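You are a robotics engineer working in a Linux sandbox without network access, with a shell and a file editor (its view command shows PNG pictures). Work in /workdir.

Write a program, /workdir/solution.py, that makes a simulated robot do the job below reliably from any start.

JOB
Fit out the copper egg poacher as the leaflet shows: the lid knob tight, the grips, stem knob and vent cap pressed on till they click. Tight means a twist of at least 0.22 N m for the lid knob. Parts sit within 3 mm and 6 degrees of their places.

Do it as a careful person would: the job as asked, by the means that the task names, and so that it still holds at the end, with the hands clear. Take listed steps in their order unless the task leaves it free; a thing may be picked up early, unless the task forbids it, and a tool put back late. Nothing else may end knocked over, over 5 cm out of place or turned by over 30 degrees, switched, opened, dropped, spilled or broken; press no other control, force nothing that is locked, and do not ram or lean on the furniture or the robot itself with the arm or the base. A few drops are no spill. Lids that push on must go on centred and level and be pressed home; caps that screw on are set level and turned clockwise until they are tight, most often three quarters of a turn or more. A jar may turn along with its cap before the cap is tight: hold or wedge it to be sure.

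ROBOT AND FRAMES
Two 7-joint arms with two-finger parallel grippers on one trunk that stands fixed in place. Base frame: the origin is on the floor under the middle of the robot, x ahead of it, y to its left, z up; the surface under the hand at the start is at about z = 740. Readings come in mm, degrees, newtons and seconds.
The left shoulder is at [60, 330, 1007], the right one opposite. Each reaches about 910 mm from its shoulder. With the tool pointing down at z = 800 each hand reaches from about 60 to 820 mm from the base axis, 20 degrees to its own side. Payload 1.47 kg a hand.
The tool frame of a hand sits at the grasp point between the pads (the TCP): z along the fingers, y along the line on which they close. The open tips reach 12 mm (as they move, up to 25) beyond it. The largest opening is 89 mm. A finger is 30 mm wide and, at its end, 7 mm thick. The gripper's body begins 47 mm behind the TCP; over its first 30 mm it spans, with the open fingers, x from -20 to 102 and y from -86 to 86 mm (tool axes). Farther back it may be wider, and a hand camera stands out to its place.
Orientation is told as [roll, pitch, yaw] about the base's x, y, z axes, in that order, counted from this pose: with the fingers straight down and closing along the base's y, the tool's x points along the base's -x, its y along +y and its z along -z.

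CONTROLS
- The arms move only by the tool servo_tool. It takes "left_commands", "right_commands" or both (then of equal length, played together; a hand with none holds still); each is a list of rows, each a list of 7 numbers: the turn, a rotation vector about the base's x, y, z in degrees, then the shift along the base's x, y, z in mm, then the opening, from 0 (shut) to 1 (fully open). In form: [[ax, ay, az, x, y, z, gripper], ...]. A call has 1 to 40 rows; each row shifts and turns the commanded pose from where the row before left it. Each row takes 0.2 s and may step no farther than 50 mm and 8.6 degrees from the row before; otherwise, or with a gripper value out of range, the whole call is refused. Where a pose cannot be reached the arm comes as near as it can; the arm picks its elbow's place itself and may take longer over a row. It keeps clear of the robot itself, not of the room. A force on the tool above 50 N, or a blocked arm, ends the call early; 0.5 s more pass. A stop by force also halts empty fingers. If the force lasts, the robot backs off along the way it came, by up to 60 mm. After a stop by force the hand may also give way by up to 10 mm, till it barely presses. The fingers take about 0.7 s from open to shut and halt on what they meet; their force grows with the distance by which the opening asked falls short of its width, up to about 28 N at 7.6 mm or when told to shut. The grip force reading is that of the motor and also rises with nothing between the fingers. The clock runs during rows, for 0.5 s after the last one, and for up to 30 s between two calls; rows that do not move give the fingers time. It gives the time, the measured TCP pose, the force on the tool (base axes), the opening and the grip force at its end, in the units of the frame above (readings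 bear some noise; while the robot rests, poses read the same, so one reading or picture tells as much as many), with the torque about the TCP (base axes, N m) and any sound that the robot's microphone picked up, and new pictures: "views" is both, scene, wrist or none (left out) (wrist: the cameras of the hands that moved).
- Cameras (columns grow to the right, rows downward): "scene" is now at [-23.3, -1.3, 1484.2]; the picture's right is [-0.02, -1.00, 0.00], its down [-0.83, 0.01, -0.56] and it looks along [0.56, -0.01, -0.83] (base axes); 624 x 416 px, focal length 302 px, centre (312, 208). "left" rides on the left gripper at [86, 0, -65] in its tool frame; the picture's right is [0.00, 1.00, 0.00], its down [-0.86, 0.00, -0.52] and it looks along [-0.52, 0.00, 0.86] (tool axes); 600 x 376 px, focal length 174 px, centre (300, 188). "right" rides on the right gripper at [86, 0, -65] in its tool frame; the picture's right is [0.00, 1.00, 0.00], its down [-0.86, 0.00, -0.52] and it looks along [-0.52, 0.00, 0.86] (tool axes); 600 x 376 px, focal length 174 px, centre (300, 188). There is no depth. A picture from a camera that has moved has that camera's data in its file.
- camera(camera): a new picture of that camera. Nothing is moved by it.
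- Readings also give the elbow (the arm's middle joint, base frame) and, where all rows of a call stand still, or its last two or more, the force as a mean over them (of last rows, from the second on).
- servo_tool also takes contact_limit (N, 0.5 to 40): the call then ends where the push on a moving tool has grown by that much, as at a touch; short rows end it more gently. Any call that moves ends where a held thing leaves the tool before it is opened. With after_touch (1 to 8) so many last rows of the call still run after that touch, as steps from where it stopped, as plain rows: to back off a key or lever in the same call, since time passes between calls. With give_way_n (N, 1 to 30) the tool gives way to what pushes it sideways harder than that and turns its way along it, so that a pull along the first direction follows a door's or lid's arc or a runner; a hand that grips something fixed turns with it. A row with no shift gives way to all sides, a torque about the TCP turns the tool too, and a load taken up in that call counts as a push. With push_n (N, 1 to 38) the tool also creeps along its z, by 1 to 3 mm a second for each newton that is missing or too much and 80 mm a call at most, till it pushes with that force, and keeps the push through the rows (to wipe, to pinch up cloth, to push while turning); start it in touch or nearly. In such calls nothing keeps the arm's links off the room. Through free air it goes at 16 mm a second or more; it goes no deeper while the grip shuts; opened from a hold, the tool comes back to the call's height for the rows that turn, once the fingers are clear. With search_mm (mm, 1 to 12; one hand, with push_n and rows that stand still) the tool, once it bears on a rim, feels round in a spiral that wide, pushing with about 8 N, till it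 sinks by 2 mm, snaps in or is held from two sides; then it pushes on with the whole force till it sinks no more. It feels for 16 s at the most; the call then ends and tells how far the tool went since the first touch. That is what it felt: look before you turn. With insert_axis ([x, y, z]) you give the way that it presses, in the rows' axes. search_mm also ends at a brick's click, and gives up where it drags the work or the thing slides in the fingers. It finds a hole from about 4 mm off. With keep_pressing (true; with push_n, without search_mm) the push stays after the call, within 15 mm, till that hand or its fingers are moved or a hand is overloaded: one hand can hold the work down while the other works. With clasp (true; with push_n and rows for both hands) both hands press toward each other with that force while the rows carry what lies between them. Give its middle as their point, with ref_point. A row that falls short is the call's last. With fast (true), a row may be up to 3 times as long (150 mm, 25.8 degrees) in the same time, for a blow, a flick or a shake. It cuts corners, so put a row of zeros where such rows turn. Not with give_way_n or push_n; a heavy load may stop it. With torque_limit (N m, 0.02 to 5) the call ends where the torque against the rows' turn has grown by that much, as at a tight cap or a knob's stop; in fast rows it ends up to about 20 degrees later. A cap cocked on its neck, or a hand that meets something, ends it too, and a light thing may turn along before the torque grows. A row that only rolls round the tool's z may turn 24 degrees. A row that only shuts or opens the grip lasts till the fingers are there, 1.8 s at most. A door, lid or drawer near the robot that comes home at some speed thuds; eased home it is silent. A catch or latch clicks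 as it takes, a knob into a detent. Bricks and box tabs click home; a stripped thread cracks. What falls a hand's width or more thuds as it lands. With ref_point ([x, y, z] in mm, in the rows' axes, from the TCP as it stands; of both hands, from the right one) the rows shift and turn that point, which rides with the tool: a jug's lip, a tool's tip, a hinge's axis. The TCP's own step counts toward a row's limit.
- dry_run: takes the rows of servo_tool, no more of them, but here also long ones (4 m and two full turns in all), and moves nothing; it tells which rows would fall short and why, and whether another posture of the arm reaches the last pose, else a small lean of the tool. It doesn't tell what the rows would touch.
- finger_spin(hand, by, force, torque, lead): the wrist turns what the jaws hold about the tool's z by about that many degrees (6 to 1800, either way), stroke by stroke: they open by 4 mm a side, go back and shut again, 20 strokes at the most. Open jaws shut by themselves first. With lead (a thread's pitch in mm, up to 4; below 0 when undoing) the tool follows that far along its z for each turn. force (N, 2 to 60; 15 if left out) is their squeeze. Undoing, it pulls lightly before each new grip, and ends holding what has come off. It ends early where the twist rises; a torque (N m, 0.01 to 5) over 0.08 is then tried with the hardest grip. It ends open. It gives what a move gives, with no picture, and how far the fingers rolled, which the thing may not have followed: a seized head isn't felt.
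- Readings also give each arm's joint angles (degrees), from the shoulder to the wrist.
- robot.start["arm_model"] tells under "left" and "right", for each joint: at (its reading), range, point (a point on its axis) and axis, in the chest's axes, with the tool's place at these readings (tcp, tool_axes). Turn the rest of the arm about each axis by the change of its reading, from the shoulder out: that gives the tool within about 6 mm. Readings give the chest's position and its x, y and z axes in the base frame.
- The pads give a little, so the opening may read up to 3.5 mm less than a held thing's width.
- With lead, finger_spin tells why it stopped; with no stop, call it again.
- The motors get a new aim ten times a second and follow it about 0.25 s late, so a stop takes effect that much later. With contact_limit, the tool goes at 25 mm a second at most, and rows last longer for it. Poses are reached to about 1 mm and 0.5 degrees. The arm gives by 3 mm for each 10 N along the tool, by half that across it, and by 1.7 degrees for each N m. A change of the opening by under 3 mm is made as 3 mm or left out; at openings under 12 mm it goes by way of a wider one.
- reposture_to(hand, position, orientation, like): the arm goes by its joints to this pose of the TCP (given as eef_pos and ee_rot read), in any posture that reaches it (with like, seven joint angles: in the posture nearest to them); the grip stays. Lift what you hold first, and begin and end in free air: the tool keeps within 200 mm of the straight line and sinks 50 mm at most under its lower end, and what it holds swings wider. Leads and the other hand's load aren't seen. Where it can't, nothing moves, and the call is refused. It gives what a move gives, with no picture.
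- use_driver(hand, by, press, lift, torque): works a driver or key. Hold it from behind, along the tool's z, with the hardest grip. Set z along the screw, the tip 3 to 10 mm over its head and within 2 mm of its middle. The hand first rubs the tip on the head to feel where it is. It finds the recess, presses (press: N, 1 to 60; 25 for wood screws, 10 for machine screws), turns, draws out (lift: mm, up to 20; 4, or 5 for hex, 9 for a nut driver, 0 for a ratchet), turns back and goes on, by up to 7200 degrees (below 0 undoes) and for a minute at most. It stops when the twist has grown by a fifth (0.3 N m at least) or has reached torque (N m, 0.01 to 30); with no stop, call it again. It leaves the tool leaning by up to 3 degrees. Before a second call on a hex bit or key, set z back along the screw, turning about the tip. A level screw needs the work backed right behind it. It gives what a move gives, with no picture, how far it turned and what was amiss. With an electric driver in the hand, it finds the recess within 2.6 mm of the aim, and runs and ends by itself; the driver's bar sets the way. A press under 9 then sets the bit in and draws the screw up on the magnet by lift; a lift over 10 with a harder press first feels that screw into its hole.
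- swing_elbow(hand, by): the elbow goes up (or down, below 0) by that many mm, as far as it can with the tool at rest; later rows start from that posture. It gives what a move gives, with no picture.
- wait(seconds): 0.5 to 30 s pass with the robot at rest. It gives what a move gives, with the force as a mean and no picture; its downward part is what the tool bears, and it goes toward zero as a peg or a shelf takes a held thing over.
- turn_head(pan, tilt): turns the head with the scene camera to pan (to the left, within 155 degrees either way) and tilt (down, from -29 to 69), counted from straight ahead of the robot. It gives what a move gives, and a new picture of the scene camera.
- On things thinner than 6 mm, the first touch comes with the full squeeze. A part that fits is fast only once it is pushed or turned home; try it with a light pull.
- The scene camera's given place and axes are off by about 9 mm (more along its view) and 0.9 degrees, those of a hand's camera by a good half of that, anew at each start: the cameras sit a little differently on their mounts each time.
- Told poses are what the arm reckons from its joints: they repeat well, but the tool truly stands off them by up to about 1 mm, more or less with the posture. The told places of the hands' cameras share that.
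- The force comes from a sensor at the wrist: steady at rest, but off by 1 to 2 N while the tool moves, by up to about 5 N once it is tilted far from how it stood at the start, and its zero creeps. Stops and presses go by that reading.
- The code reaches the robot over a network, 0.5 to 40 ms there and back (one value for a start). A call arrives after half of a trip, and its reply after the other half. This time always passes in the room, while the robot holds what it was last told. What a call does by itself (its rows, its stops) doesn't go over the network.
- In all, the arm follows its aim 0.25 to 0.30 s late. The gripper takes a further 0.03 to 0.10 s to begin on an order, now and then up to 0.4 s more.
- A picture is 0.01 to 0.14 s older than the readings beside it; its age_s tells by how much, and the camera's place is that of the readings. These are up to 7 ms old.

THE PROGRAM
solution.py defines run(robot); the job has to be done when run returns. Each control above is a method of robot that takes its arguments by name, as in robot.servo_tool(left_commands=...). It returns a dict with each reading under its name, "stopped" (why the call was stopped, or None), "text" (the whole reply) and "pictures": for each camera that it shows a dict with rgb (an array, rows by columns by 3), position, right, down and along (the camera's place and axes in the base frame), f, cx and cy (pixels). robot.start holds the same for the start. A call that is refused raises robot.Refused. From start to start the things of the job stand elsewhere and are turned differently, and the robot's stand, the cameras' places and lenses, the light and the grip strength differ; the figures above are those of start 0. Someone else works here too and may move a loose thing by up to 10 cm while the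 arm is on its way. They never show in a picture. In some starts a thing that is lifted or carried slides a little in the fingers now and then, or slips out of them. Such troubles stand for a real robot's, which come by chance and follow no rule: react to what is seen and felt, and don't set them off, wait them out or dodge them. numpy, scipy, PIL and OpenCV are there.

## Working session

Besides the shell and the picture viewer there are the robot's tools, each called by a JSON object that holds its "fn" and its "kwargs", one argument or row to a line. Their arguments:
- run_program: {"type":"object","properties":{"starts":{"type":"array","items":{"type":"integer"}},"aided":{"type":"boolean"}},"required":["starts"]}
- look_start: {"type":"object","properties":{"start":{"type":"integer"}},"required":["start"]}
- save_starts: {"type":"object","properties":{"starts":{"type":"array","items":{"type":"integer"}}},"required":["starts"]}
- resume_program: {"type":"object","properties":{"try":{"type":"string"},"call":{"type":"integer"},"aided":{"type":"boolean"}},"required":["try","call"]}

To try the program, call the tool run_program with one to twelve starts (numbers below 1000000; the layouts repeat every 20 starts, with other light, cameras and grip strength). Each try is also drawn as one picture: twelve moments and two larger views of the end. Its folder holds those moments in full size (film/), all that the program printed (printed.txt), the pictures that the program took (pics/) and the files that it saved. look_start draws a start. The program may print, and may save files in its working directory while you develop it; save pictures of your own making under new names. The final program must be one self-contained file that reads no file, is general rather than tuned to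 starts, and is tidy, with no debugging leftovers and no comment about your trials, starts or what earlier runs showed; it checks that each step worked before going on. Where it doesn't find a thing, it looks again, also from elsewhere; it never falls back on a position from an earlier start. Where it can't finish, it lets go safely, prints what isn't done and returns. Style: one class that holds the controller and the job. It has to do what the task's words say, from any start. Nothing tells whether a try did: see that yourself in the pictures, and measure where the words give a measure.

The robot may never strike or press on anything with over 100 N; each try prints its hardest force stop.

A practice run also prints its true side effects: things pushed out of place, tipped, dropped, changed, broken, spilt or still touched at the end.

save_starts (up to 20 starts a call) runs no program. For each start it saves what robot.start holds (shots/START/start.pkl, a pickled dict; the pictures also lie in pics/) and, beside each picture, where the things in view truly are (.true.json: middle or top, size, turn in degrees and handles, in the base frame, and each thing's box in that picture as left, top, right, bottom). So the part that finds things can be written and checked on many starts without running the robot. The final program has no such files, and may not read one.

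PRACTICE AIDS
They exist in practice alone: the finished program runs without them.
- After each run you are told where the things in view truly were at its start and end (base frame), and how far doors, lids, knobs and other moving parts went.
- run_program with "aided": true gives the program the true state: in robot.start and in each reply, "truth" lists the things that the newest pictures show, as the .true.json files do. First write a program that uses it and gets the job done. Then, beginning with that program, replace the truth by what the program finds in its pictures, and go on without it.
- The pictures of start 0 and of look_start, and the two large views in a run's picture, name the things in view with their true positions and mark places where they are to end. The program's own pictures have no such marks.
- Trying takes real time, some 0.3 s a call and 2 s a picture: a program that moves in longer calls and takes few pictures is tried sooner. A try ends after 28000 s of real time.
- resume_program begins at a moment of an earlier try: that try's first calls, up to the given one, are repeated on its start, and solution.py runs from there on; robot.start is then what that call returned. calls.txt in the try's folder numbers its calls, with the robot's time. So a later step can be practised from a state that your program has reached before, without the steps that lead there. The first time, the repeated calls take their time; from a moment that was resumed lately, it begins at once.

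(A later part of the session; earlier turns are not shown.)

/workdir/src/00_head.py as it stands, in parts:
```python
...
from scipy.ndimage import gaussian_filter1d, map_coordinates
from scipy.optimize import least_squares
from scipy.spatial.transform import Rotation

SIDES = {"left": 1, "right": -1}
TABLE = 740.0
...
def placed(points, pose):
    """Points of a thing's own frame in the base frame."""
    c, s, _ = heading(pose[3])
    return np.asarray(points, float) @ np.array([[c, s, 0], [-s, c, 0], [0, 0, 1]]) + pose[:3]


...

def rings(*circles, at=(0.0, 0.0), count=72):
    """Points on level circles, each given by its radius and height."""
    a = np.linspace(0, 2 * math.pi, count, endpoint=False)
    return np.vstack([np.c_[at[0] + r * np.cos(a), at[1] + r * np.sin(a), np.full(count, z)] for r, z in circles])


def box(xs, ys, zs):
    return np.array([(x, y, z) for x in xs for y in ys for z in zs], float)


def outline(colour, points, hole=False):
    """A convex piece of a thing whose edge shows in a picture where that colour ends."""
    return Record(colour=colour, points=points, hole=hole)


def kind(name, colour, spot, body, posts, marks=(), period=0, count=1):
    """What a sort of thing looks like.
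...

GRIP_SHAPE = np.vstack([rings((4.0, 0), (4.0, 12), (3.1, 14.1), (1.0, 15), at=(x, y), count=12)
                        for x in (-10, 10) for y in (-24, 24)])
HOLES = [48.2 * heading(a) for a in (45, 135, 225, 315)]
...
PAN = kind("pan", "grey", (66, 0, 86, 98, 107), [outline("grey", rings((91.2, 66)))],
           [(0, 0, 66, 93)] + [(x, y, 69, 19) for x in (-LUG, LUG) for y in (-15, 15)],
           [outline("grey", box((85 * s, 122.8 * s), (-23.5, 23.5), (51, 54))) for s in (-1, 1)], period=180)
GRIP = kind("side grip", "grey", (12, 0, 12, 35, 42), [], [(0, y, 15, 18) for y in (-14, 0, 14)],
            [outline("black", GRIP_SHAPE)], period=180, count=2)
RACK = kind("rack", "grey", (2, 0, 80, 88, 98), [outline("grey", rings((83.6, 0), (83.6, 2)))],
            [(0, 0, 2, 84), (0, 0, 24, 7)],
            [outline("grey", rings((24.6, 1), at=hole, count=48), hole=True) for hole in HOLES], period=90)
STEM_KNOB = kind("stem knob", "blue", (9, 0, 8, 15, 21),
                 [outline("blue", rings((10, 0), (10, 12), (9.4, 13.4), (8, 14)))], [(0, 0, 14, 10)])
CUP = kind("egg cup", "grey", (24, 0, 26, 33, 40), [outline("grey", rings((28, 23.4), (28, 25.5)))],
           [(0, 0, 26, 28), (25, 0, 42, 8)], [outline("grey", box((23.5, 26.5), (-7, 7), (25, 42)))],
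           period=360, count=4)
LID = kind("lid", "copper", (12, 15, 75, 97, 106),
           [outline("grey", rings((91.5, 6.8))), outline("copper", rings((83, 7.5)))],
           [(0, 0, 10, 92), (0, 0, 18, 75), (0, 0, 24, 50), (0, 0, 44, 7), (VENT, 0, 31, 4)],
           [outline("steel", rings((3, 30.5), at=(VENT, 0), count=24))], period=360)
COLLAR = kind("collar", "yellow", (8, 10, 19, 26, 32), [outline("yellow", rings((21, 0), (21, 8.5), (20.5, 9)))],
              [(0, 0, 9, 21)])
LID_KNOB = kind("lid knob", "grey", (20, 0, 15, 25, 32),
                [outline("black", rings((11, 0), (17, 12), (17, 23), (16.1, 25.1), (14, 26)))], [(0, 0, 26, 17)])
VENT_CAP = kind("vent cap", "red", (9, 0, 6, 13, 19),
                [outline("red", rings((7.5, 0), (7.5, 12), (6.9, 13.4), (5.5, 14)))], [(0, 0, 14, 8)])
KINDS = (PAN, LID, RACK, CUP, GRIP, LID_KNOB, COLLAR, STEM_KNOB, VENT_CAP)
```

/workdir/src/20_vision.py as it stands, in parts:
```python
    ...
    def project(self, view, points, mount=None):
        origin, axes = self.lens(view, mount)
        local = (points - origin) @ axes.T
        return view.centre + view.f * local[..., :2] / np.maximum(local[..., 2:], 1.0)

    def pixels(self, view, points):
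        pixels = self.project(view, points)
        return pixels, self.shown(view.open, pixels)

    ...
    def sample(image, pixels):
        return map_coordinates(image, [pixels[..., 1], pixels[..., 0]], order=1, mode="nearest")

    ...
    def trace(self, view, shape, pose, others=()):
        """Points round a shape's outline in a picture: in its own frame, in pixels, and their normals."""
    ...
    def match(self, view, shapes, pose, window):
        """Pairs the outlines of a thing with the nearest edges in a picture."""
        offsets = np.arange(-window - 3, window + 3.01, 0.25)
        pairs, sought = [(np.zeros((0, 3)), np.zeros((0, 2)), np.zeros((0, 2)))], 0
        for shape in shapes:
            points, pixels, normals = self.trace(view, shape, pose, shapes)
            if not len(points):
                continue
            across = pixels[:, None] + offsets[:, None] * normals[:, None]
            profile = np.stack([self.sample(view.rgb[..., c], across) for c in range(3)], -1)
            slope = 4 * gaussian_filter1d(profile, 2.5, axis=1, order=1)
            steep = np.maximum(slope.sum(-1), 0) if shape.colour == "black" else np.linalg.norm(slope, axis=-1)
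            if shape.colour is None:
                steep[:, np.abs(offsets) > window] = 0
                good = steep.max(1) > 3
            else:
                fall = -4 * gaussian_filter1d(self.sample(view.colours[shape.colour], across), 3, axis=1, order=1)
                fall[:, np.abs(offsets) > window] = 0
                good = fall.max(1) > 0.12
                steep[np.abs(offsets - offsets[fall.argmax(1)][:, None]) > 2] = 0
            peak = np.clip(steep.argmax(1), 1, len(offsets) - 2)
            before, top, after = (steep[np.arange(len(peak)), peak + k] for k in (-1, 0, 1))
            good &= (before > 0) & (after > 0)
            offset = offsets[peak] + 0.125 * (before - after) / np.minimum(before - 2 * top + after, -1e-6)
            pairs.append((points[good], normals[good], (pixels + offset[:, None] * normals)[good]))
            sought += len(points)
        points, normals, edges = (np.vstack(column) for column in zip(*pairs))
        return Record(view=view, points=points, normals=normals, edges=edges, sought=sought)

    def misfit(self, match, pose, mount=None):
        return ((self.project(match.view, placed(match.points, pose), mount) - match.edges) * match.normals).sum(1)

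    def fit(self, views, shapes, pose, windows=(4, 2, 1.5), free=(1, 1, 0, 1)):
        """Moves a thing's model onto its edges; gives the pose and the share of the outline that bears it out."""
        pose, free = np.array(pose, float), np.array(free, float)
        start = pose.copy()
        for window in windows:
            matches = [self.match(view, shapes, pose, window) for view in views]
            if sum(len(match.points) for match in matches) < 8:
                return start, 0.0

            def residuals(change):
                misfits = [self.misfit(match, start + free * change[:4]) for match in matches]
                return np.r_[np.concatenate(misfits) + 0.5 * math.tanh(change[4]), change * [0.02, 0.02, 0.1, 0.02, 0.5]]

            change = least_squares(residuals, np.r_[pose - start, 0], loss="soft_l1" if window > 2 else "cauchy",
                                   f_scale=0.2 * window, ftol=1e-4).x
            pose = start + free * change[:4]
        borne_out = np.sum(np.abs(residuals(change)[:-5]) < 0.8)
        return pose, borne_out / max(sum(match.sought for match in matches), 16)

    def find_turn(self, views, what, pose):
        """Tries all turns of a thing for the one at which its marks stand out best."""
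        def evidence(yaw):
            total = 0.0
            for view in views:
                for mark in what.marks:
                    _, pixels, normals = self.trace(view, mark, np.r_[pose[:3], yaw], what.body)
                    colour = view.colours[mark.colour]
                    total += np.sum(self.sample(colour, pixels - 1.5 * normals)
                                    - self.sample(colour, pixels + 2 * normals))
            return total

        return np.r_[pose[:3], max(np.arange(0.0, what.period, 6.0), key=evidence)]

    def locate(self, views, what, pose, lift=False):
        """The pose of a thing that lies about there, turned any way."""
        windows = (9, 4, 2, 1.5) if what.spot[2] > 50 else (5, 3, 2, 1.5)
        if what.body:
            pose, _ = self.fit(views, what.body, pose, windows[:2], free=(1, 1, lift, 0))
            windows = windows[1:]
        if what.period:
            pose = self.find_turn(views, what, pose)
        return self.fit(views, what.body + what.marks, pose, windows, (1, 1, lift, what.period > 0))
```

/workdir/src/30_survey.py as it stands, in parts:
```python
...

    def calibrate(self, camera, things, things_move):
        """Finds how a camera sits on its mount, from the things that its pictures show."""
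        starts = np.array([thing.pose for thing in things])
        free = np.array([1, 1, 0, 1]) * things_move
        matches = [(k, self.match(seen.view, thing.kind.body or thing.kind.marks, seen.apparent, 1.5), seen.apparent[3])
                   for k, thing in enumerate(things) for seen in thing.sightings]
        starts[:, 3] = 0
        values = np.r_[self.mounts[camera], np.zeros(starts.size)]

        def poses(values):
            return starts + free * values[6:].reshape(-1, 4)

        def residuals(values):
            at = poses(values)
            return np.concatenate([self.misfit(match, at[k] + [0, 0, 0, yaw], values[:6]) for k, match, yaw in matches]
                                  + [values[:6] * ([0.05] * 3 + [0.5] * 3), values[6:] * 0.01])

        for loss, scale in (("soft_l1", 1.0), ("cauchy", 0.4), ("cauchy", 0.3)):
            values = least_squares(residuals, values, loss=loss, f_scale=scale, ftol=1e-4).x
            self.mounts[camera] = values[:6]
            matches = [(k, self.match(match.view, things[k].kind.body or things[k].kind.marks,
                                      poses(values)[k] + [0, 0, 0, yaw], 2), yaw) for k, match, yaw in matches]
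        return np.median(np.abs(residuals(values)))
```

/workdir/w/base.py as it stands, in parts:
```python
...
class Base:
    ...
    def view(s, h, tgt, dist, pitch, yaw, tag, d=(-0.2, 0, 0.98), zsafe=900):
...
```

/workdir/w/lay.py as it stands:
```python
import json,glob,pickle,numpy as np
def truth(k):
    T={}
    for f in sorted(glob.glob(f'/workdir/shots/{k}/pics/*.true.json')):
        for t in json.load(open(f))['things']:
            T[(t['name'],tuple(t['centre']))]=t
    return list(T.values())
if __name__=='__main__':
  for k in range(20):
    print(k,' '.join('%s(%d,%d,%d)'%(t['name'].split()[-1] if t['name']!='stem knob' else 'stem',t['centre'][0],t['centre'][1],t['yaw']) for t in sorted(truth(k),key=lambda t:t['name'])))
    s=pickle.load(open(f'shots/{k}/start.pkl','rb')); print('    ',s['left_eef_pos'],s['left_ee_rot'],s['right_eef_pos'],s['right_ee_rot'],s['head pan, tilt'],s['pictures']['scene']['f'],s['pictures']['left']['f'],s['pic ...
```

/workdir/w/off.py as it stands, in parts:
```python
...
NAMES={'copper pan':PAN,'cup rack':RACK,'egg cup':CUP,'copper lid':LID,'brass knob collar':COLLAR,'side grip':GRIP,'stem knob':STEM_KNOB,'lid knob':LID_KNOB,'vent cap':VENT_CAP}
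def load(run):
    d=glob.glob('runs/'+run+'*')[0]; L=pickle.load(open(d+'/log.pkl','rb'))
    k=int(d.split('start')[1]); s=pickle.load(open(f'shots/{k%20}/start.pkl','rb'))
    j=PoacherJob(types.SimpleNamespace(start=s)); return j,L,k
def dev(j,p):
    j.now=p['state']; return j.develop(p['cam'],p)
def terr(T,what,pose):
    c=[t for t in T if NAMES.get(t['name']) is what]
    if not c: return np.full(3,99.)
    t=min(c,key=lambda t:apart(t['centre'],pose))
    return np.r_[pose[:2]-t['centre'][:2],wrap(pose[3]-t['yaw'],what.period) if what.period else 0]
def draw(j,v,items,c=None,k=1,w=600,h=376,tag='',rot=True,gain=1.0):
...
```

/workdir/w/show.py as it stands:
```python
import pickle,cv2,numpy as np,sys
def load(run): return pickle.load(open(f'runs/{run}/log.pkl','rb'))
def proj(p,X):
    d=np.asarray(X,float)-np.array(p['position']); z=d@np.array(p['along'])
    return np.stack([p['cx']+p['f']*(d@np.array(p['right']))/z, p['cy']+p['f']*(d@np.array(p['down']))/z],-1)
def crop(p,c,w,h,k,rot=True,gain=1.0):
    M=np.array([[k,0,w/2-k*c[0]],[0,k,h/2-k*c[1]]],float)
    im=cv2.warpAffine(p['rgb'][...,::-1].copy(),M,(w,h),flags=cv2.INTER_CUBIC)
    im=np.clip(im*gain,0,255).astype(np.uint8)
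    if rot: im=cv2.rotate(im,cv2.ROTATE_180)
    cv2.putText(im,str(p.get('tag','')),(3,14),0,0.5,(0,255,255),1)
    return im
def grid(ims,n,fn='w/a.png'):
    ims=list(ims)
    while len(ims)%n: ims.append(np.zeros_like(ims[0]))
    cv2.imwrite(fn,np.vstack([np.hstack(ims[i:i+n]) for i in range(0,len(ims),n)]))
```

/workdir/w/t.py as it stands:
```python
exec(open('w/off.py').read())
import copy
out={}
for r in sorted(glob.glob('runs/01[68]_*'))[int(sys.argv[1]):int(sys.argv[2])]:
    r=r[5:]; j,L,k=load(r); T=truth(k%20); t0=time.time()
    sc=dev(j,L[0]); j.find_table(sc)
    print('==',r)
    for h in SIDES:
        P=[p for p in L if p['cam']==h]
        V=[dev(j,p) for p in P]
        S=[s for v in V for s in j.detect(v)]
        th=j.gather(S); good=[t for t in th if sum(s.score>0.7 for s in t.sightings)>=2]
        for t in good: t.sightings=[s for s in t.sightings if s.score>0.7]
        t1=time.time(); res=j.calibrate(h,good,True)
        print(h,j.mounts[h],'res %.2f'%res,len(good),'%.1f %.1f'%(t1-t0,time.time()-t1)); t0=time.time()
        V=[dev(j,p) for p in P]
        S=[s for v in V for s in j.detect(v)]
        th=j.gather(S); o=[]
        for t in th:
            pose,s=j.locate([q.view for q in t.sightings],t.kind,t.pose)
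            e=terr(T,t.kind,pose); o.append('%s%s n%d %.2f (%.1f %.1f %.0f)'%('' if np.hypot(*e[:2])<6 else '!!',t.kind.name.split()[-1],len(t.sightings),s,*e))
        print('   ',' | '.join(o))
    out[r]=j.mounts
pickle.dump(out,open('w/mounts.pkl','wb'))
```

```bash
cd /workdir; export OMP_NUM_THREADS=1 OPENBLAS_NUM_THREADS=1; python3 - <<'E'
s=open('src/00_head.py').read()
s=s.replace("from scipy.optimize import least_squares\n","")
s=s.replace('''def rings(*circles''','''def best_change(misfits, damping, scale, swell=0.5):
    """The change of some values that brings most misfits (in pixels) near zero, and the misfits then.

    Blur makes all edges look a little farther out or in, which is allowed for up to swell.
    """
    now = misfits(np.zeros(len(damping)))
    slopes = np.array([misfits(step) - now for step in 0.01 * np.eye(len(damping))]).T / 0.01
    left, bias = now, 0.0
    for width in scale * np.array([8, 4, 3, 2, 1.5, 1, 1, 1, 1, 1]):
        weights = 1 / (1 + (left / width) ** 2)
        weighted = slopes.T * weights
        change = np.linalg.solve(weighted @ slopes + np.diag(np.square(damping)), -weighted @ (now - bias))
        bias = np.clip(np.average(now + slopes @ change, weights=weights), -swell, swell)
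        left = now + slopes @ change - bias
    return change, left


def rings(*circles''')
open('src/00_head.py','w').write(s)
s=open('src/20_vision.py').read()
a=s.index('    def fit(self'); b=s.index('    def find_turn')
s=s[:a]+'''    def fit(self, views, shapes, pose, windows=(4, 2, 1.5), free=(1, 1, 0, 1)):
        """Moves a thing's model onto its edges; gives the pose and the share of the outline that bears it out."""
        pose, free = np.array(pose, float), np.array(free, float)
        for window in windows:
            matches = [self.match(view, shapes, pose, window) for view in views]
            if sum(len(match.points) for match in matches) < 8:
                return pose, 0.0
            change, left = best_change(lambda change: np.concatenate([self.misfit(match, pose + free * change)
                                                                      for match in matches]),
                                       [0.05, 0.05, 0.15, 0.05], 0.2 * window)
            pose = pose + free * change
        return pose, np.sum(np.abs(left) < 0.8) / max(sum(match.sought for match in matches), 16)

'''+s[b:]
s=s.replace('''            pose, _ = self.fit(views, what.body, pose, windows[:2], free=(1, 1, lift, 0))
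''','''            pose, score = self.fit(views, what.body, pose, windows[:2], free=(1, 1, lift, 0))
            if score < 0.25:
                return pose, score
''')
open('src/20_vision.py','w').write(s)
s=open('src/30_survey.py').read()
a=s.index('    def calibrate(self')
s=s[:a]+'''    def calibrate(self, camera, things, things_move):
        """Finds how a camera sits on its mount, from the things that its pictures show."""
        places = np.array([thing.pose * [1, 1, 1, 0] for thing in things])
        sightings = [(k, thing.kind.body or thing.kind.marks, seen)
                     for k, thing in enumerate(things) for seen in thing.sightings]
        poses = [seen.apparent for _, _, seen in sightings]

        def moved(change):
            shifts = things_move * np.pad(change[6:].reshape(-1, 2), ((0, 0), (0, 2)))
            return [places[k] + shifts[k] + [0, 0, 0, seen.apparent[3]] for k, _, seen in sightings], shifts

        for scale in (2.0, 0.6, 0.3, 0.3):
            matches = [self.match(seen.view, shapes, pose, 1.5 if scale > 1 else 2.5)
                       for (_, shapes, seen), pose in zip(sightings, poses)]
            change, left = best_change(
                lambda change: np.concatenate([self.misfit(match, pose, self.mounts[camera] + change[:6])
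                                               for match, pose in zip(matches, moved(change)[0])]),
                [0.1] * 3 + [1.0] * 3 + [0.02] * 2 * len(things), scale)
            poses, shifts = moved(change)
            self.mounts[camera], places = self.mounts[camera] + change[:6], places + shifts
        return np.median(np.abs(left))
'''
open('src/30_survey.py','w').write(s)
s=open('w/t.py').read()
s=s.replace("    out[r]=j.mounts","    out[r]=j.mounts").replace("pickle.dump(out,open('w/mounts.pkl','wb'))","pickle.dump(out,open('w/mounts%s.pkl'%sys.argv[1],'wb'))")
open('w/t.py','w').write(s)
E
timeout 400 python3 -u w/t.py 0 6 > w/o1.txt 2>&1 & timeout 400 python3 -u w/t.py 6 12 > w/o2.txt 2>&1; wait; head -10 w/o1.txt; grep -h "res" w/o1.txt w/o2.txt
```

```text
== 016_start0
left [-2.12  3.47  8.27  0.3   0.15  0.02] res 0.20 9 5.4 0.6
    cup n6 0.86 (1.6 0.5 3) | cup n5 0.91 (1.1 -0.1 -0) | cup n5 0.90 (0.4 -0.2 -0) | grip n4 0.72 (0.8 0.3 -0) | cup n4 0.88 (0.9 -0.5 -147) | cap n3 0.93 (1.4 1.3 0) | rack n3 0.85 (1.1 0.6 -0) | knob n4 0.59 (1.5 0.3 0) | pan n4 0.68 (1.2 0.5 1) | !!knob n1 1.00 (3.7 5.8 0) | collar n2 0.68 (1.1 1.2 0) | lid n1 0.77 (1.9 0.3 87) | grip n2 0.72 (1.0 -0.5 -0)
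right [ 0.99 -1.39 -3.64  0.03 -0.16 -0.1 ] res 0.29 7 14.3 0.7
    collar n6 0.73 (-0.1 -1.4 0) | knob n5 0.79 (1.2 -0.1 0) | cap n6 0.69 (0.2 -1.6 0) | grip n5 0.54 (1.2 -1.3 2) | lid n6 0.74 (0.4 0.4 -0) | grip n4 0.53 (0.1 -0.4 -0) | cup n2 0.90 (0.7 -2.3 -7) | cup n3 0.59 (1.9 -1.4 5) | pan n3 0.74 (0.4 -0.6 1) | knob n2 0.31 (2.6 -1.3 0) | !!grip n1 0.52 (129.3 -469.9 -52) | !!grip n1 0.49 (442.8 -471.1 -54) | !!cup n1 0.42 (-44.6 -778.7 71) | !!grip n1 0.47 (-78.5 66.7 -11)
== 016_start9
left [ 1.92  2.01  1.   -0.9  -0.41  0.19] res 0.22 8 4.6 0.8
    rack n5 0.99 (-0.7 -0.9 0) | cup n6 0.96 (-0.4 -1.2 -3) | cup n5 0.84 (-0.1 -0.7 -2) | cup n6 0.83 (-0.0 -0.3 -1) | grip n3 0.73 (0.8 -1.4 -0) | cup n3 0.85 (0.2 -1.7 78) | pan n4 0.76 (-0.5 -0.5 -0) | knob n4 0.56 (0.2 -1.2 0) | lid n1 0.76 (-1.1 1.0 2) | collar n1 0.70 (1.4 2.0 0) | !!cup n1 0.59 (105.1 -85.7 -108)
right [-5.41  2.43 -4.69  0.24 -0.11 -0.45] res 0.26 7 12.5 0.7
    grip n6 0.53 (0.2 0.5 -2) | lid n5 0.95 (0.3 0.1 0) | collar n5 0.83 (0.1 0.1 0) | knob n3 0.94 (1.3 0.9 0) | cap n3 1.00 (0.9 0.0 0) | cup n4 0.77 (0.2 -0.0 -1) | grip n5 0.59 (0.1 -0.1 -0) | cup n2 0.63 (0.5 1.2 -1) | rack n1 0.68 (0.4 0.4 0) | pan n2 0.43 (-1.0 1.1 -0) | !!grip n1 0.48 (122.4 -433.8 -7)
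left [-2.12  3.47  8.27  0.3   0.15  0.02] res 0.20 9 5.4 0.6
right [ 0.99 -1.39 -3.64  0.03 -0.16 -0.1 ] res 0.29 7 14.3 0.7
left [ 1.92  2.01  1.   -0.9  -0.41  0.19] res 0.22 8 4.6 0.8
right [-5.41  2.43 -4.69  0.24 -0.11 -0.45] res 0.26 7 12.5 0.7
left [-5.62  0.79  6.16  0.39 -0.27 -0.26] res 0.18 10 5.5 0.8
right [ 5.21 -0.05  1.96 -0.18 -0.01  0.02] res 0.19 6 13.9 0.6
left [ 0.99 -3.26  5.5  -0.15  0.07 -0.53] res 0.18 7 4.5 0.7
right [ 0.    1.86  1.36 -0.19  0.04 -0.38] res 0.26 6 12.0 0.6
left [ 4.89  0.77  7.66  0.12 -0.1   0.11] res 0.21 11 5.0 0.8
right [-3.54  0.8   1.57 -0.07 -0.01  0.04] res 0.23 9 12.4 0.8
left [  6.27   1.11 -10.78  -0.14  -0.01   0.35] res 0.23 9 4.8 0.7
right [-1.06 -2.87 10.08 -0.59 -0.6   0.2 ] res 0.23 8 11.9 0.8
left [-5.01  2.2   8.19  0.52 -0.64  0.26] res 0.20 7 5.3 0.6
right [-4.07 -2.41  2.05 -0.22  0.2   0.39] res 0.22 8 15.0 0.7
left [-0.09 -8.68 -5.73 -0.18 -0.22 -0.36] res 0.24 10 5.6 0.8
right [ 2.35 -0.41  3.68 -0.45 -0.04  0.08] res 0.24 8 13.6 0.7
left [ 1.6   3.48 11.76  0.11 -0.07  0.22] res 0.21 11 5.1 1.0
right [-0.57  4.41  6.58 -0.24 -0.43  0.27] res 0.18 5 13.2 0.5
left [-3.06 -5.97 14.95  0.12  0.23 -0.21] res 0.24 7 6.2 0.5
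right [-1.14  3.57  1.97 -0.1  -0.04  0.08] res 0.20 8 13.8 0.7
left [ 1.14 -3.86  5.3   0.6  -0.16  0.01] res 0.25 9 5.4 0.9
right [ 2.04 -3.14 -1.08 -0.22 -0.3   0.04] res 0.25 9 13.8 0.9
left [-1.6   1.92  9.94 -0.14  0.56 -0.08] res 0.24 8 4.9 0.6
right [ 1.77  1.05 -1.21  0.04  0.34 -0.14] res 0.23 9 12.4 0.8
```

```bash
cd /workdir; export OMP_NUM_THREADS=1 OPENBLAS_NUM_THREADS=1; cat > w/t2.py <<'E'
exec(open('w/off.py').read())
M={**pickle.load(open('w/mounts0.pkl','rb')),**pickle.load(open('w/mounts6.pkl','rb'))}
rows={GRIP.name:[],LID_KNOB.name:[],STEM_KNOB.name:[],COLLAR.name:[],VENT_CAP.name:[]}
for r in M:
    j,L,k=load(r); j.mounts=M[r]; T=truth(k%20)
    for h in SIDES:
        V=[dev(j,p) for p in L if p['cam']==h]
        for t in T:
            what=NAMES.get(t['name'])
            if what is None or what.name not in rows: continue
            c=np.array(t['centre']); W=[v for v in V if j.pixels(v,c[None])[1][0] and np.linalg.norm(c-v.origin)<400]
            if len(W)<3: continue
            pose,sc=j.fit(W,what.body+what.marks,np.r_[c[:2],TABLE,t['yaw']],(3,2,1.5))
            for v in W: rows[what.name].append((np.linalg.norm(c-v.origin),r,j,v,what,pose,sc))
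ims=[]
for n,R in rows.items():
    R.sort(key=lambda x:x[0]); used=set(); k=0
    for d,r,j,v,what,pose,sc in R:
        if r in used or k==6: continue
        used.add(r); k+=1; z=9 if what in (STEM_KNOB,VENT_CAP) else 5
        a=draw(j,v,[],pose+[0,0,7,0],z,260,200,'%s %.2f'%(what.name,sc),gain=1.5,rot=False); c=j.project(v,pose[:3]+[0,0,7])
        for s in what.body+what.marks:
            for q in (j.trace(v,s,pose)[1]-c)*z+[130,100]: cv2.circle(a,tuple(int(round(x)) for x in q),1,(0,255,0),-1)
        ims.append(a)
grid(ims,6)
E
python3 w/t2.py && echo ok
```

```text
ok
```

View /workdir/w/a.png

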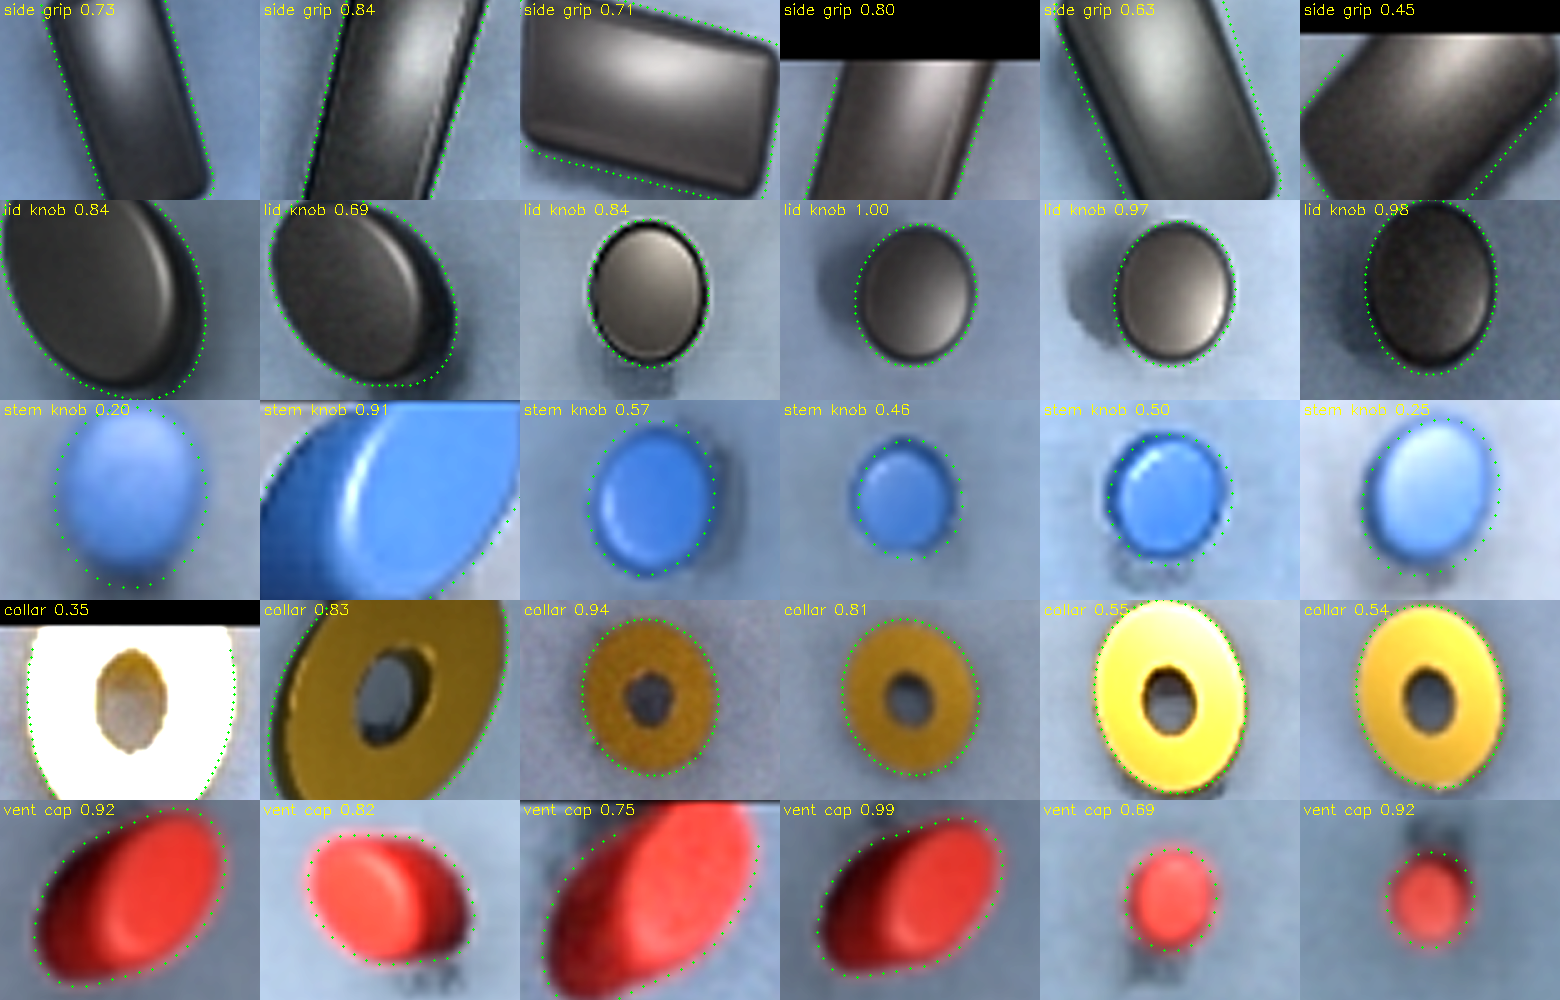

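```bash
cd /workdir; export OMP_NUM_THREADS=1 OPENBLAS_NUM_THREADS=1; python3 - <<'E'
s=open('src/20_vision.py').read()
a=s.index('            slope = 4 * gauss'); b=s.index('            peak = np.clip')
s=s[:a]+'''            slope = 4 * gaussian_filter1d(profile, 2.5, axis=1, order=1)
            each = np.arange(len(points))
            if shape.colour is None:
                steep = np.linalg.norm(slope, axis=-1) * (np.abs(offsets) <= window)
                good = steep.max(1) > 3
            else:
                fall = -4 * gaussian_filter1d(self.sample(view.colours[shape.colour], across), 3, axis=1, order=1)
                border = 12 + fall[:, 12:-12].argmax(1)
                good = fall[each, border] > 0.12
                contrast = profile[each, border + 8] - profile[each, border - 5]
                steep = np.maximum(np.einsum("ijc,ic->ij", slope, contrast), 0)
                steep[np.abs(offsets - offsets[border][:, None]) > 2] = 0
'''+s[b:]
s=s.replace("(steep[np.arange(len(peak)), peak + k]","(steep[each, peak + k]")
open('src/20_vision.py','w').write(s)
E
cat > w/shape.py <<'E'
exec(open('w/off.py').read())
from scipy.optimize import least_squares
M={**pickle.load(open('w/mounts0.pkl','rb')),**pickle.load(open('w/mounts6.pkl','rb'))}
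def rnd(R,H,rt,rb):
    return [(R-rb+rb*math.sin(a),rb-rb*math.cos(a)) for a in np.radians([0,45,90])]+[(R-rt+rt*math.sin(a),H-rt+rt*math.cos(a)) for a in np.radians([90,60,30,0])]
def grip(p):
    a,b,rc,H,rt,rb=p
    return np.vstack([rings(*[(max(r,0.01),z) for r,z in rnd(rc,H,rt,rb)],at=(x,y),count=12) for x in (rc-a,a-rc) for y in (rc-b,b-rc)])
def knob(p): return rings(*rnd(*p),count=36)
def lk(p):
    r0,z1,R,H,rt=p; return rings((r0,0),(R,z1),*rnd(R,H,rt,0)[3:],count=36)
def ring(p): return rings((p[0],p[1]))
def two(p): return rings((p[0],p[1]),(p[0],p[2]))
models={'grip':(GRIP,'black',grip,[14,28,4.5,15,3,2]),'stem':(STEM_KNOB,'blue',knob,[10,14,2,.5]),'cap':(VENT_CAP,'red',knob,[7.5,14,2,.5]),'collar':(COLLAR,'yellow',knob,[21,9,1,.5]),
 'lk':(LID_KNOB,'black',lk,[11,12,17,26,3]),'pan':(PAN,'grey',ring,[91.2,66]),'lid':(LID,'grey',ring,[91.5,6.8]),'lidc':(LID,'copper',ring,[83,7.5]),'cup':(CUP,'grey',two,[28,23.4,25.5]),'rack':(RACK,'grey',two,[83.6,0,2])}
VV={}
for r in M:
    j,L,k=load(r); j.mounts=M[r]; VV[r]=(j,truth(k%20),{h:[dev(j,p) for p in L if p['cam']==h] for h in SIDES})
def dist(c,e):
    h=cv2.convexHull(c.astype(np.float32),returnPoints=False)[:,0]; c=c[h]
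    o=(np.roll(c,-1,0)-c)@[[0,-1],[1,0]]; o/=np.maximum(np.linalg.norm(o,axis=1),1e-9)[:,None]
    return (e@o.T-(c*o).sum(1)).max(1)
for name in sys.argv[1:]:
    what,col,f,p=models[name]; p=np.array(p,float); p0=p.copy()
    for it in range(4):
        D=[]; sc=[]
        sh=[outline(col,f(p))]
        for r,(j,T,V) in VV.items():
            for h in SIDES:
                for t in T:
                    if NAMES.get(t['name']) is not what: continue
                    c=np.array(t['centre']); W=[v for v in V[h] if j.pixels(v,c[None])[1][0] and np.linalg.norm(c-v.origin)<400]
                    if len(W)<3: continue
                    allsh=sh+(what.marks if what in (PAN,CUP) else [])
                    pose,s=j.fit(W,allsh,np.r_[c[:2],TABLE,t['yaw']],(3,2,1.5),(1,1,0,what is GRIP)); sc.append(s)
                    for v in W:
                        m=j.match(v,sh,pose,2)
                        if len(m.edges)>8: D.append((j,v,pose,m.edges))
        D=D[:160]
        def res(p):
            P=f(p); return np.concatenate([dist(j.project(v,placed(P,pose)),e) for j,v,pose,e in D])
        ch,left=best_change(lambda c:res(p+10*c),np.full(len(p),10.),0.3); 
        b=np.median(res(p+10*ch)); p=p+10*ch
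        print(name,it,len(D),p,'bias %.2f med %.3f score %.2f min %.2f'%(b,np.median(np.abs(left)),np.mean(sc),np.min(sc)),flush=True)
E
timeout 500 python3 -u w/shape.py grip stem cap collar lk > w/o1.txt 2>&1 & timeout 500 python3 -u w/shape.py pan lid lidc cup rack > w/o2.txt 2>&1; wait; cat w/o1.txt w/o2.txt | grep -v " [12] "
```

```text
grip 0 112 [13.83 27.69  5.05 12.77  2.39  3.78] bias -0.16 med 0.270 score 0.73 min 0.48
grip 3 112 [13.64 27.56  4.9  11.12  1.2   4.02] bias -0.01 med 0.190 score 0.89 min 0.69
stem 0 46 [10.03 13.32  2.34  0.59] bias -0.00 med 0.172 score 0.78 min 0.38
stem 3 45 [10.09 12.51  2.22  0.03] bias -0.03 med 0.145 score 0.80 min 0.40
cap 0 52 [ 7.32 13.35  2.28  0.18] bias -0.18 med 0.220 score 0.90 min 0.74
cap 3 52 [ 7.36 12.44  2.28 -0.14] bias -0.18 med 0.199 score 0.96 min 0.85
collar 0 52 [20.7   7.87  0.48 -0.12] bias -0.15 med 0.253 score 0.73 min 0.43
collar 3 52 [20.62  6.83 -0.08 -0.38] bias -0.10 med 0.260 score 0.74 min 0.40
lk 0 49 [12.24 12.98 16.84 24.71  2.65] bias -0.15 med 0.197 score 0.86 min 0.69
lk 3 49 [12.27 13.29 16.84 23.9   2.22] bias -0.11 med 0.181 score 0.92 min 0.79bash:  3219 Killed                     timeout 500 python3 -u w/shape.py pan lid lidc cup rack > w/o2.txt 2>&1
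```

```bash
cd /workdir; export OMP_NUM_THREADS=1 OPENBLAS_NUM_THREADS=1; free -g | head -2; python3 - <<'E'
s=open('w/shape.py').read()
a=s.index('def grip(p)'); b=s.index('VV={}')
s=s[:a]+'''def grip(p):
    a,b,rc,H,rt,rb,dz=p
    return np.vstack([rings(*[(max(r,0.01),z+dz) for r,z in rnd(rc,H,rt,rb)],at=(x,y),count=12) for x in (rc-a,a-rc) for y in (rc-b,b-rc)])
def knob(H): return lambda p: rings(*rnd(p[0],H,p[1],0.3),count=36)+[0,0,p[2]]
def lk(p):
    r0,z1,R,rt,dz=p; return rings((r0,0),(R,z1),*rnd(R,26,rt,0)[3:],count=36)+[0,0,dz]
def ring(p): return rings((p[0],p[1]))
def two(p): return rings((p[0],p[1]),(p[0],p[2]))
models={'grip':(GRIP,'black',grip,[14,28,4.5,14,2,3,0]),'stem':(STEM_KNOB,'blue',knob(14),[10,2,0]),'cap':(VENT_CAP,'red',knob(14),[7.5,2,0]),'collar':(COLLAR,'yellow',knob(9),[21,1,0]),
 'lk':(LID_KNOB,'black',lk,[12,13,17,3,0]),'pan':(PAN,'grey',ring,[91.2,66]),'lid':(LID,'grey',ring,[91.5,6.8]),'lidc':(LID,'copper',ring,[83,7.5]),'cup':(CUP,'grey',two,[28,23.4,25.5]),'rack':(RACK,'grey',two,[83.6,0,2])}
'''+s[b:]
s=s.replace("range(4)","range(3)").replace("print(name,it,","it==2 and print(name,it,")
s+="print([v[2]['left'][0].f for v in VV.values()])\n"
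open('w/shape.py','w').write(s)
E
timeout 550 python3 -u w/shape.py pan lid lidc cup rack stem cap collar lk grip
```

```text
               total        used        free      shared  buff/cache   available
Mem:               3           0           3           0           0           3
pan 2 78 [91.26 65.65] bias -0.03 med 0.179 score 0.72 min 0.51
lid 2 42 [91.53  6.96] bias -0.04 med 0.157 score 0.99 min 0.95
lidc 2 42 [82.5   7.66] bias -0.08 med 0.150 score 0.99 min 0.95
cup 2 160 [28.18 24.57 25.35] bias 0.06 med 0.160 score 0.89 min 0.58
rack 2 32 [83.63  2.01  1.54] bias -0.20 med 0.164 score 0.99 min 0.97
stem 2 46 [10.07  3.25 -0.45] bias -0.04 med 0.153 score 0.79 min 0.39
cap 2 52 [ 7.34  2.72 -0.96] bias -0.19 med 0.199 score 0.95 min 0.83
collar 2 52 [20.71  0.43 -1.48] bias -0.16 med 0.214 score 0.77 min 0.42
lk 2 49 [11.32 14.99 16.85  2.48 -1.77] bias -0.12 med 0.179 score 0.91 min 0.76
grip 2 112 [13.64 27.56  4.89 12.94  0.57  6.6  -2.14] bias -0.02 med 0.189 score 0.89 min 0.71
[174.5, 174.5, 174.5, 174.5, 174.5, 174.5, 174.5, 174.5, 174.5, 174.5, 174.5, 174.5]
```

```bash
cd /workdir; export OMP_NUM_THREADS=1 OPENBLAS_NUM_THREADS=1; python3 - <<'E'
s=open('src/00_head.py').read()
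s=s.replace('''def box(xs''','''def rounded(radius, top, bevel):
    """The circles of a cylinder's rounded upper edge."""
    return [(radius - bevel * (1 - math.cos(a)), top - bevel * (1 - math.sin(a))) for a in np.radians([0, 30, 60, 90])]


def box(xs''')
s=s.replace('''rings((4.0, 0), (4.0, 12), (3.1, 14.1), (1.0, 15), at=(x, y), count=12)
                        for x in (-10, 10) for y in (-24, 24)])''','''rings((2.5, 0), (4.8, 2.5), *rounded(4.8, 13, 2), at=(x, y), count=12)
                        for x in (-9, 9) for y in (-23, 23)])''')
s=s.replace('rings((10, 0), (10, 12), (9.4, 13.4), (8, 14))','rings((10, 0), *rounded(10, 14, 3))')
s=s.replace('rings((21, 0), (21, 8.5), (20.5, 9))','rings((20.8, 0), (20.8, 8.7))')
s=s.replace('rings((11, 0), (17, 12), (17, 23), (16.1, 25.1), (14, 26))','rings((11.5, 0), (16.9, 14.5), *rounded(16.9, 26, 2.7))')
s=s.replace('rings((7.5, 0), (7.5, 12), (6.9, 13.4), (5.5, 14))','rings((7.4, 0), *rounded(7.4, 14, 2.7))')
s=s.replace('rings((91.5, 6.8))), outline("copper", rings((83, 7.5)))','rings((91.5, 8.2))), outline("copper", rings((82.5, 8.9)))')
s=s.replace('rings((28, 23.4), (28, 25.5))','rings((28.1, 24.6), (28.1, 25.6))').replace('rings((83.6, 0), (83.6, 2))','rings((83.6, 1), (83.6, 2))')
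open('src/00_head.py','w').write(s)
s=open('w/shape.py').read()
s=s.replace("[14,28,4.5,14,2,3,0]","[14,28,4.8,13,2,2.5,0]")
open('w/shape.py','w').write(s)
E
timeout 400 python3 -u w/t.py 0 6 > w/o1.txt 2>&1 & timeout 400 python3 -u w/t.py 6 12 > w/o2.txt 2>&1; wait;  grep -h "res" w/o1.txt w/o2.txt | awk '{print $(NF-3)}' | tr '\n' ' '; timeout 400 python3 -u w/shape.py pan lid lidc cup rack stem cap collar lk grip
```

```text
0.19 0.30 0.21 0.20 0.18 0.19 0.17 0.21 0.20 0.19 0.22 0.19 0.18 0.19 0.23 0.23 0.20 0.17 0.20 0.22 0.19 0.23 0.20 0.20 pan 2 78 [91.33 65.99] bias 0.03 med 0.190 score 0.74 min 0.52
lid 2 42 [91.41  7.98] bias 0.01 med 0.147 score 0.98 min 0.93
lidc 2 42 [82.41  8.65] bias -0.04 med 0.134 score 0.98 min 0.94
cup 2 160 [28.18 24.93 25.66] bias 0.07 med 0.154 score 0.90 min 0.59
rack 2 31 [83.6   2.66  2.07] bias -0.22 med 0.157 score 0.99 min 0.98
stem 2 45 [10.08  3.17 -0.22] bias -0.05 med 0.145 score 0.81 min 0.39
cap 2 52 [ 7.34  2.74 -0.53] bias -0.18 med 0.178 score 0.98 min 0.89
collar 2 52 [20.72  0.49 -0.7 ] bias -0.16 med 0.201 score 0.78 min 0.43
lk 2 49 [11.34 14.91 16.85  2.61 -1.05] bias -0.11 med 0.168 score 0.92 min 0.77
grip 2 113 [13.65 27.61  4.91 12.89  1.68  5.66 -1.05] bias -0.01 med 0.172 score 0.89 min 0.69
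[174.5, 174.5, 174.5, 174.5, 174.5, 174.5, 174.5, 174.5, 174.5, 174.5, 174.5, 174.5]
```

```bash
cd /workdir; export OMP_NUM_THREADS=1 OPENBLAS_NUM_THREADS=1; python3 - <<'E'
s=open('src/00_head.py').read()
s=s.replace("rings((2.5, 0), (4.8, 2.5), *rounded(4.8, 13, 2), at=(x, y), count=12)\n                        for x in (-9, 9) for y in (-23, 23)])","rings((3, 0.3), (4.9, 4.5), *rounded(4.9, 12.3, 1.8), at=(x, y), count=12)\n                        for x in (-8.8, 8.8) for y in (-22.8, 22.8)])")
s=s.replace('''[outline("grey", rings((28.1, 24.6), (28.1, 25.6)))],''','''[outline("grey", rings((28.1, 24.8), (28.1, 25.6))), outline("grey", rings((18.5, 0), (24, 23)))],''')
open('src/00_head.py','w').write(s)
E
cat > w/t2.py <<'E'
exec(open('w/off.py').read())
M={**pickle.load(open('w/mounts0.pkl','rb')),**pickle.load(open('w/mounts6.pkl','rb'))}
ims=[]; E=[]
for r in M:
    j,L,k=load(r); j.mounts=M[r]; T=truth(k%20)
    V=[dev(j,p) for p in L if p['cam']=='left']
    for t in T:
        what=NAMES.get(t['name'])
        if what is not CUP: continue
        c=np.array(t['centre']); W=[v for v in V if j.pixels(v,c[None])[1][0] and np.linalg.norm(c-v.origin)<520]
        if not W: continue
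        pose,sc=j.locate(W,what,np.r_[c[:2],TABLE,0]); e=terr(T,what,pose); E.append('%d:%.2f:%.0f'%(len(W),sc,e[2]))
        if abs(e[2])>8 and len(ims)<18:
            for v in W[:6]:
                a=draw(j,v,[],pose+[0,0,20,0],4,260,220,'%.0f'%e[2],rot=False); cc=j.project(v,pose[:3]+[0,0,20])
                for s in what.body+what.marks:
                    for q in (j.trace(v,s,pose,what.body)[1]-cc)*4+[130,110]: cv2.circle(a,tuple(int(round(x)) for x in q),1,(0,255,0),-1)
                for q in (j.project(v,placed(what.marks[0].points,np.r_[pose[:3],t['yaw']]))-cc)*4+[130,110]: cv2.circle(a,tuple(int(round(x)) for x in q),1,(0,0,255),-1)
                ims.append(a)
print(' '.join(E))
if ims: grid(ims[:18],6)
E
python3 w/t2.py
```

```text
6:0.90:3 5:0.94:-0 5:0.82:-148 4:0.82:0 5:0.82:-2 6:0.85:-0 3:0.72:68 6:0.84:-3 6:0.85:-45 5:0.94:-7 3:0.75:2 6:0.90:1 6:0.74:158 3:0.78:-80 5:0.83:3 5:0.86:-0 3:0.73:-4 6:0.90:-5 5:0.90:-0 6:0.86:0 4:0.84:2 3:0.82:2 3:0.80:1 6:0.91:-4 5:0.96:1 5:0.82:101 6:0.77:103 6:0.80:-1 6:0.93:-5 7:0.84:-1 3:0.83:0 6:0.68:0 5:0.91:8 3:0.84:75 5:0.81:105 7:0.85:-3 6:0.77:1 5:0.89:1 4:0.76:-3 6:0.93:1 4:0.69:-172 6:0.90:-6 4:0.92:-0 6:0.88:-0 3:0.72:1 5:0.92:-1 4:0.83:133 6:0.69:-1
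```

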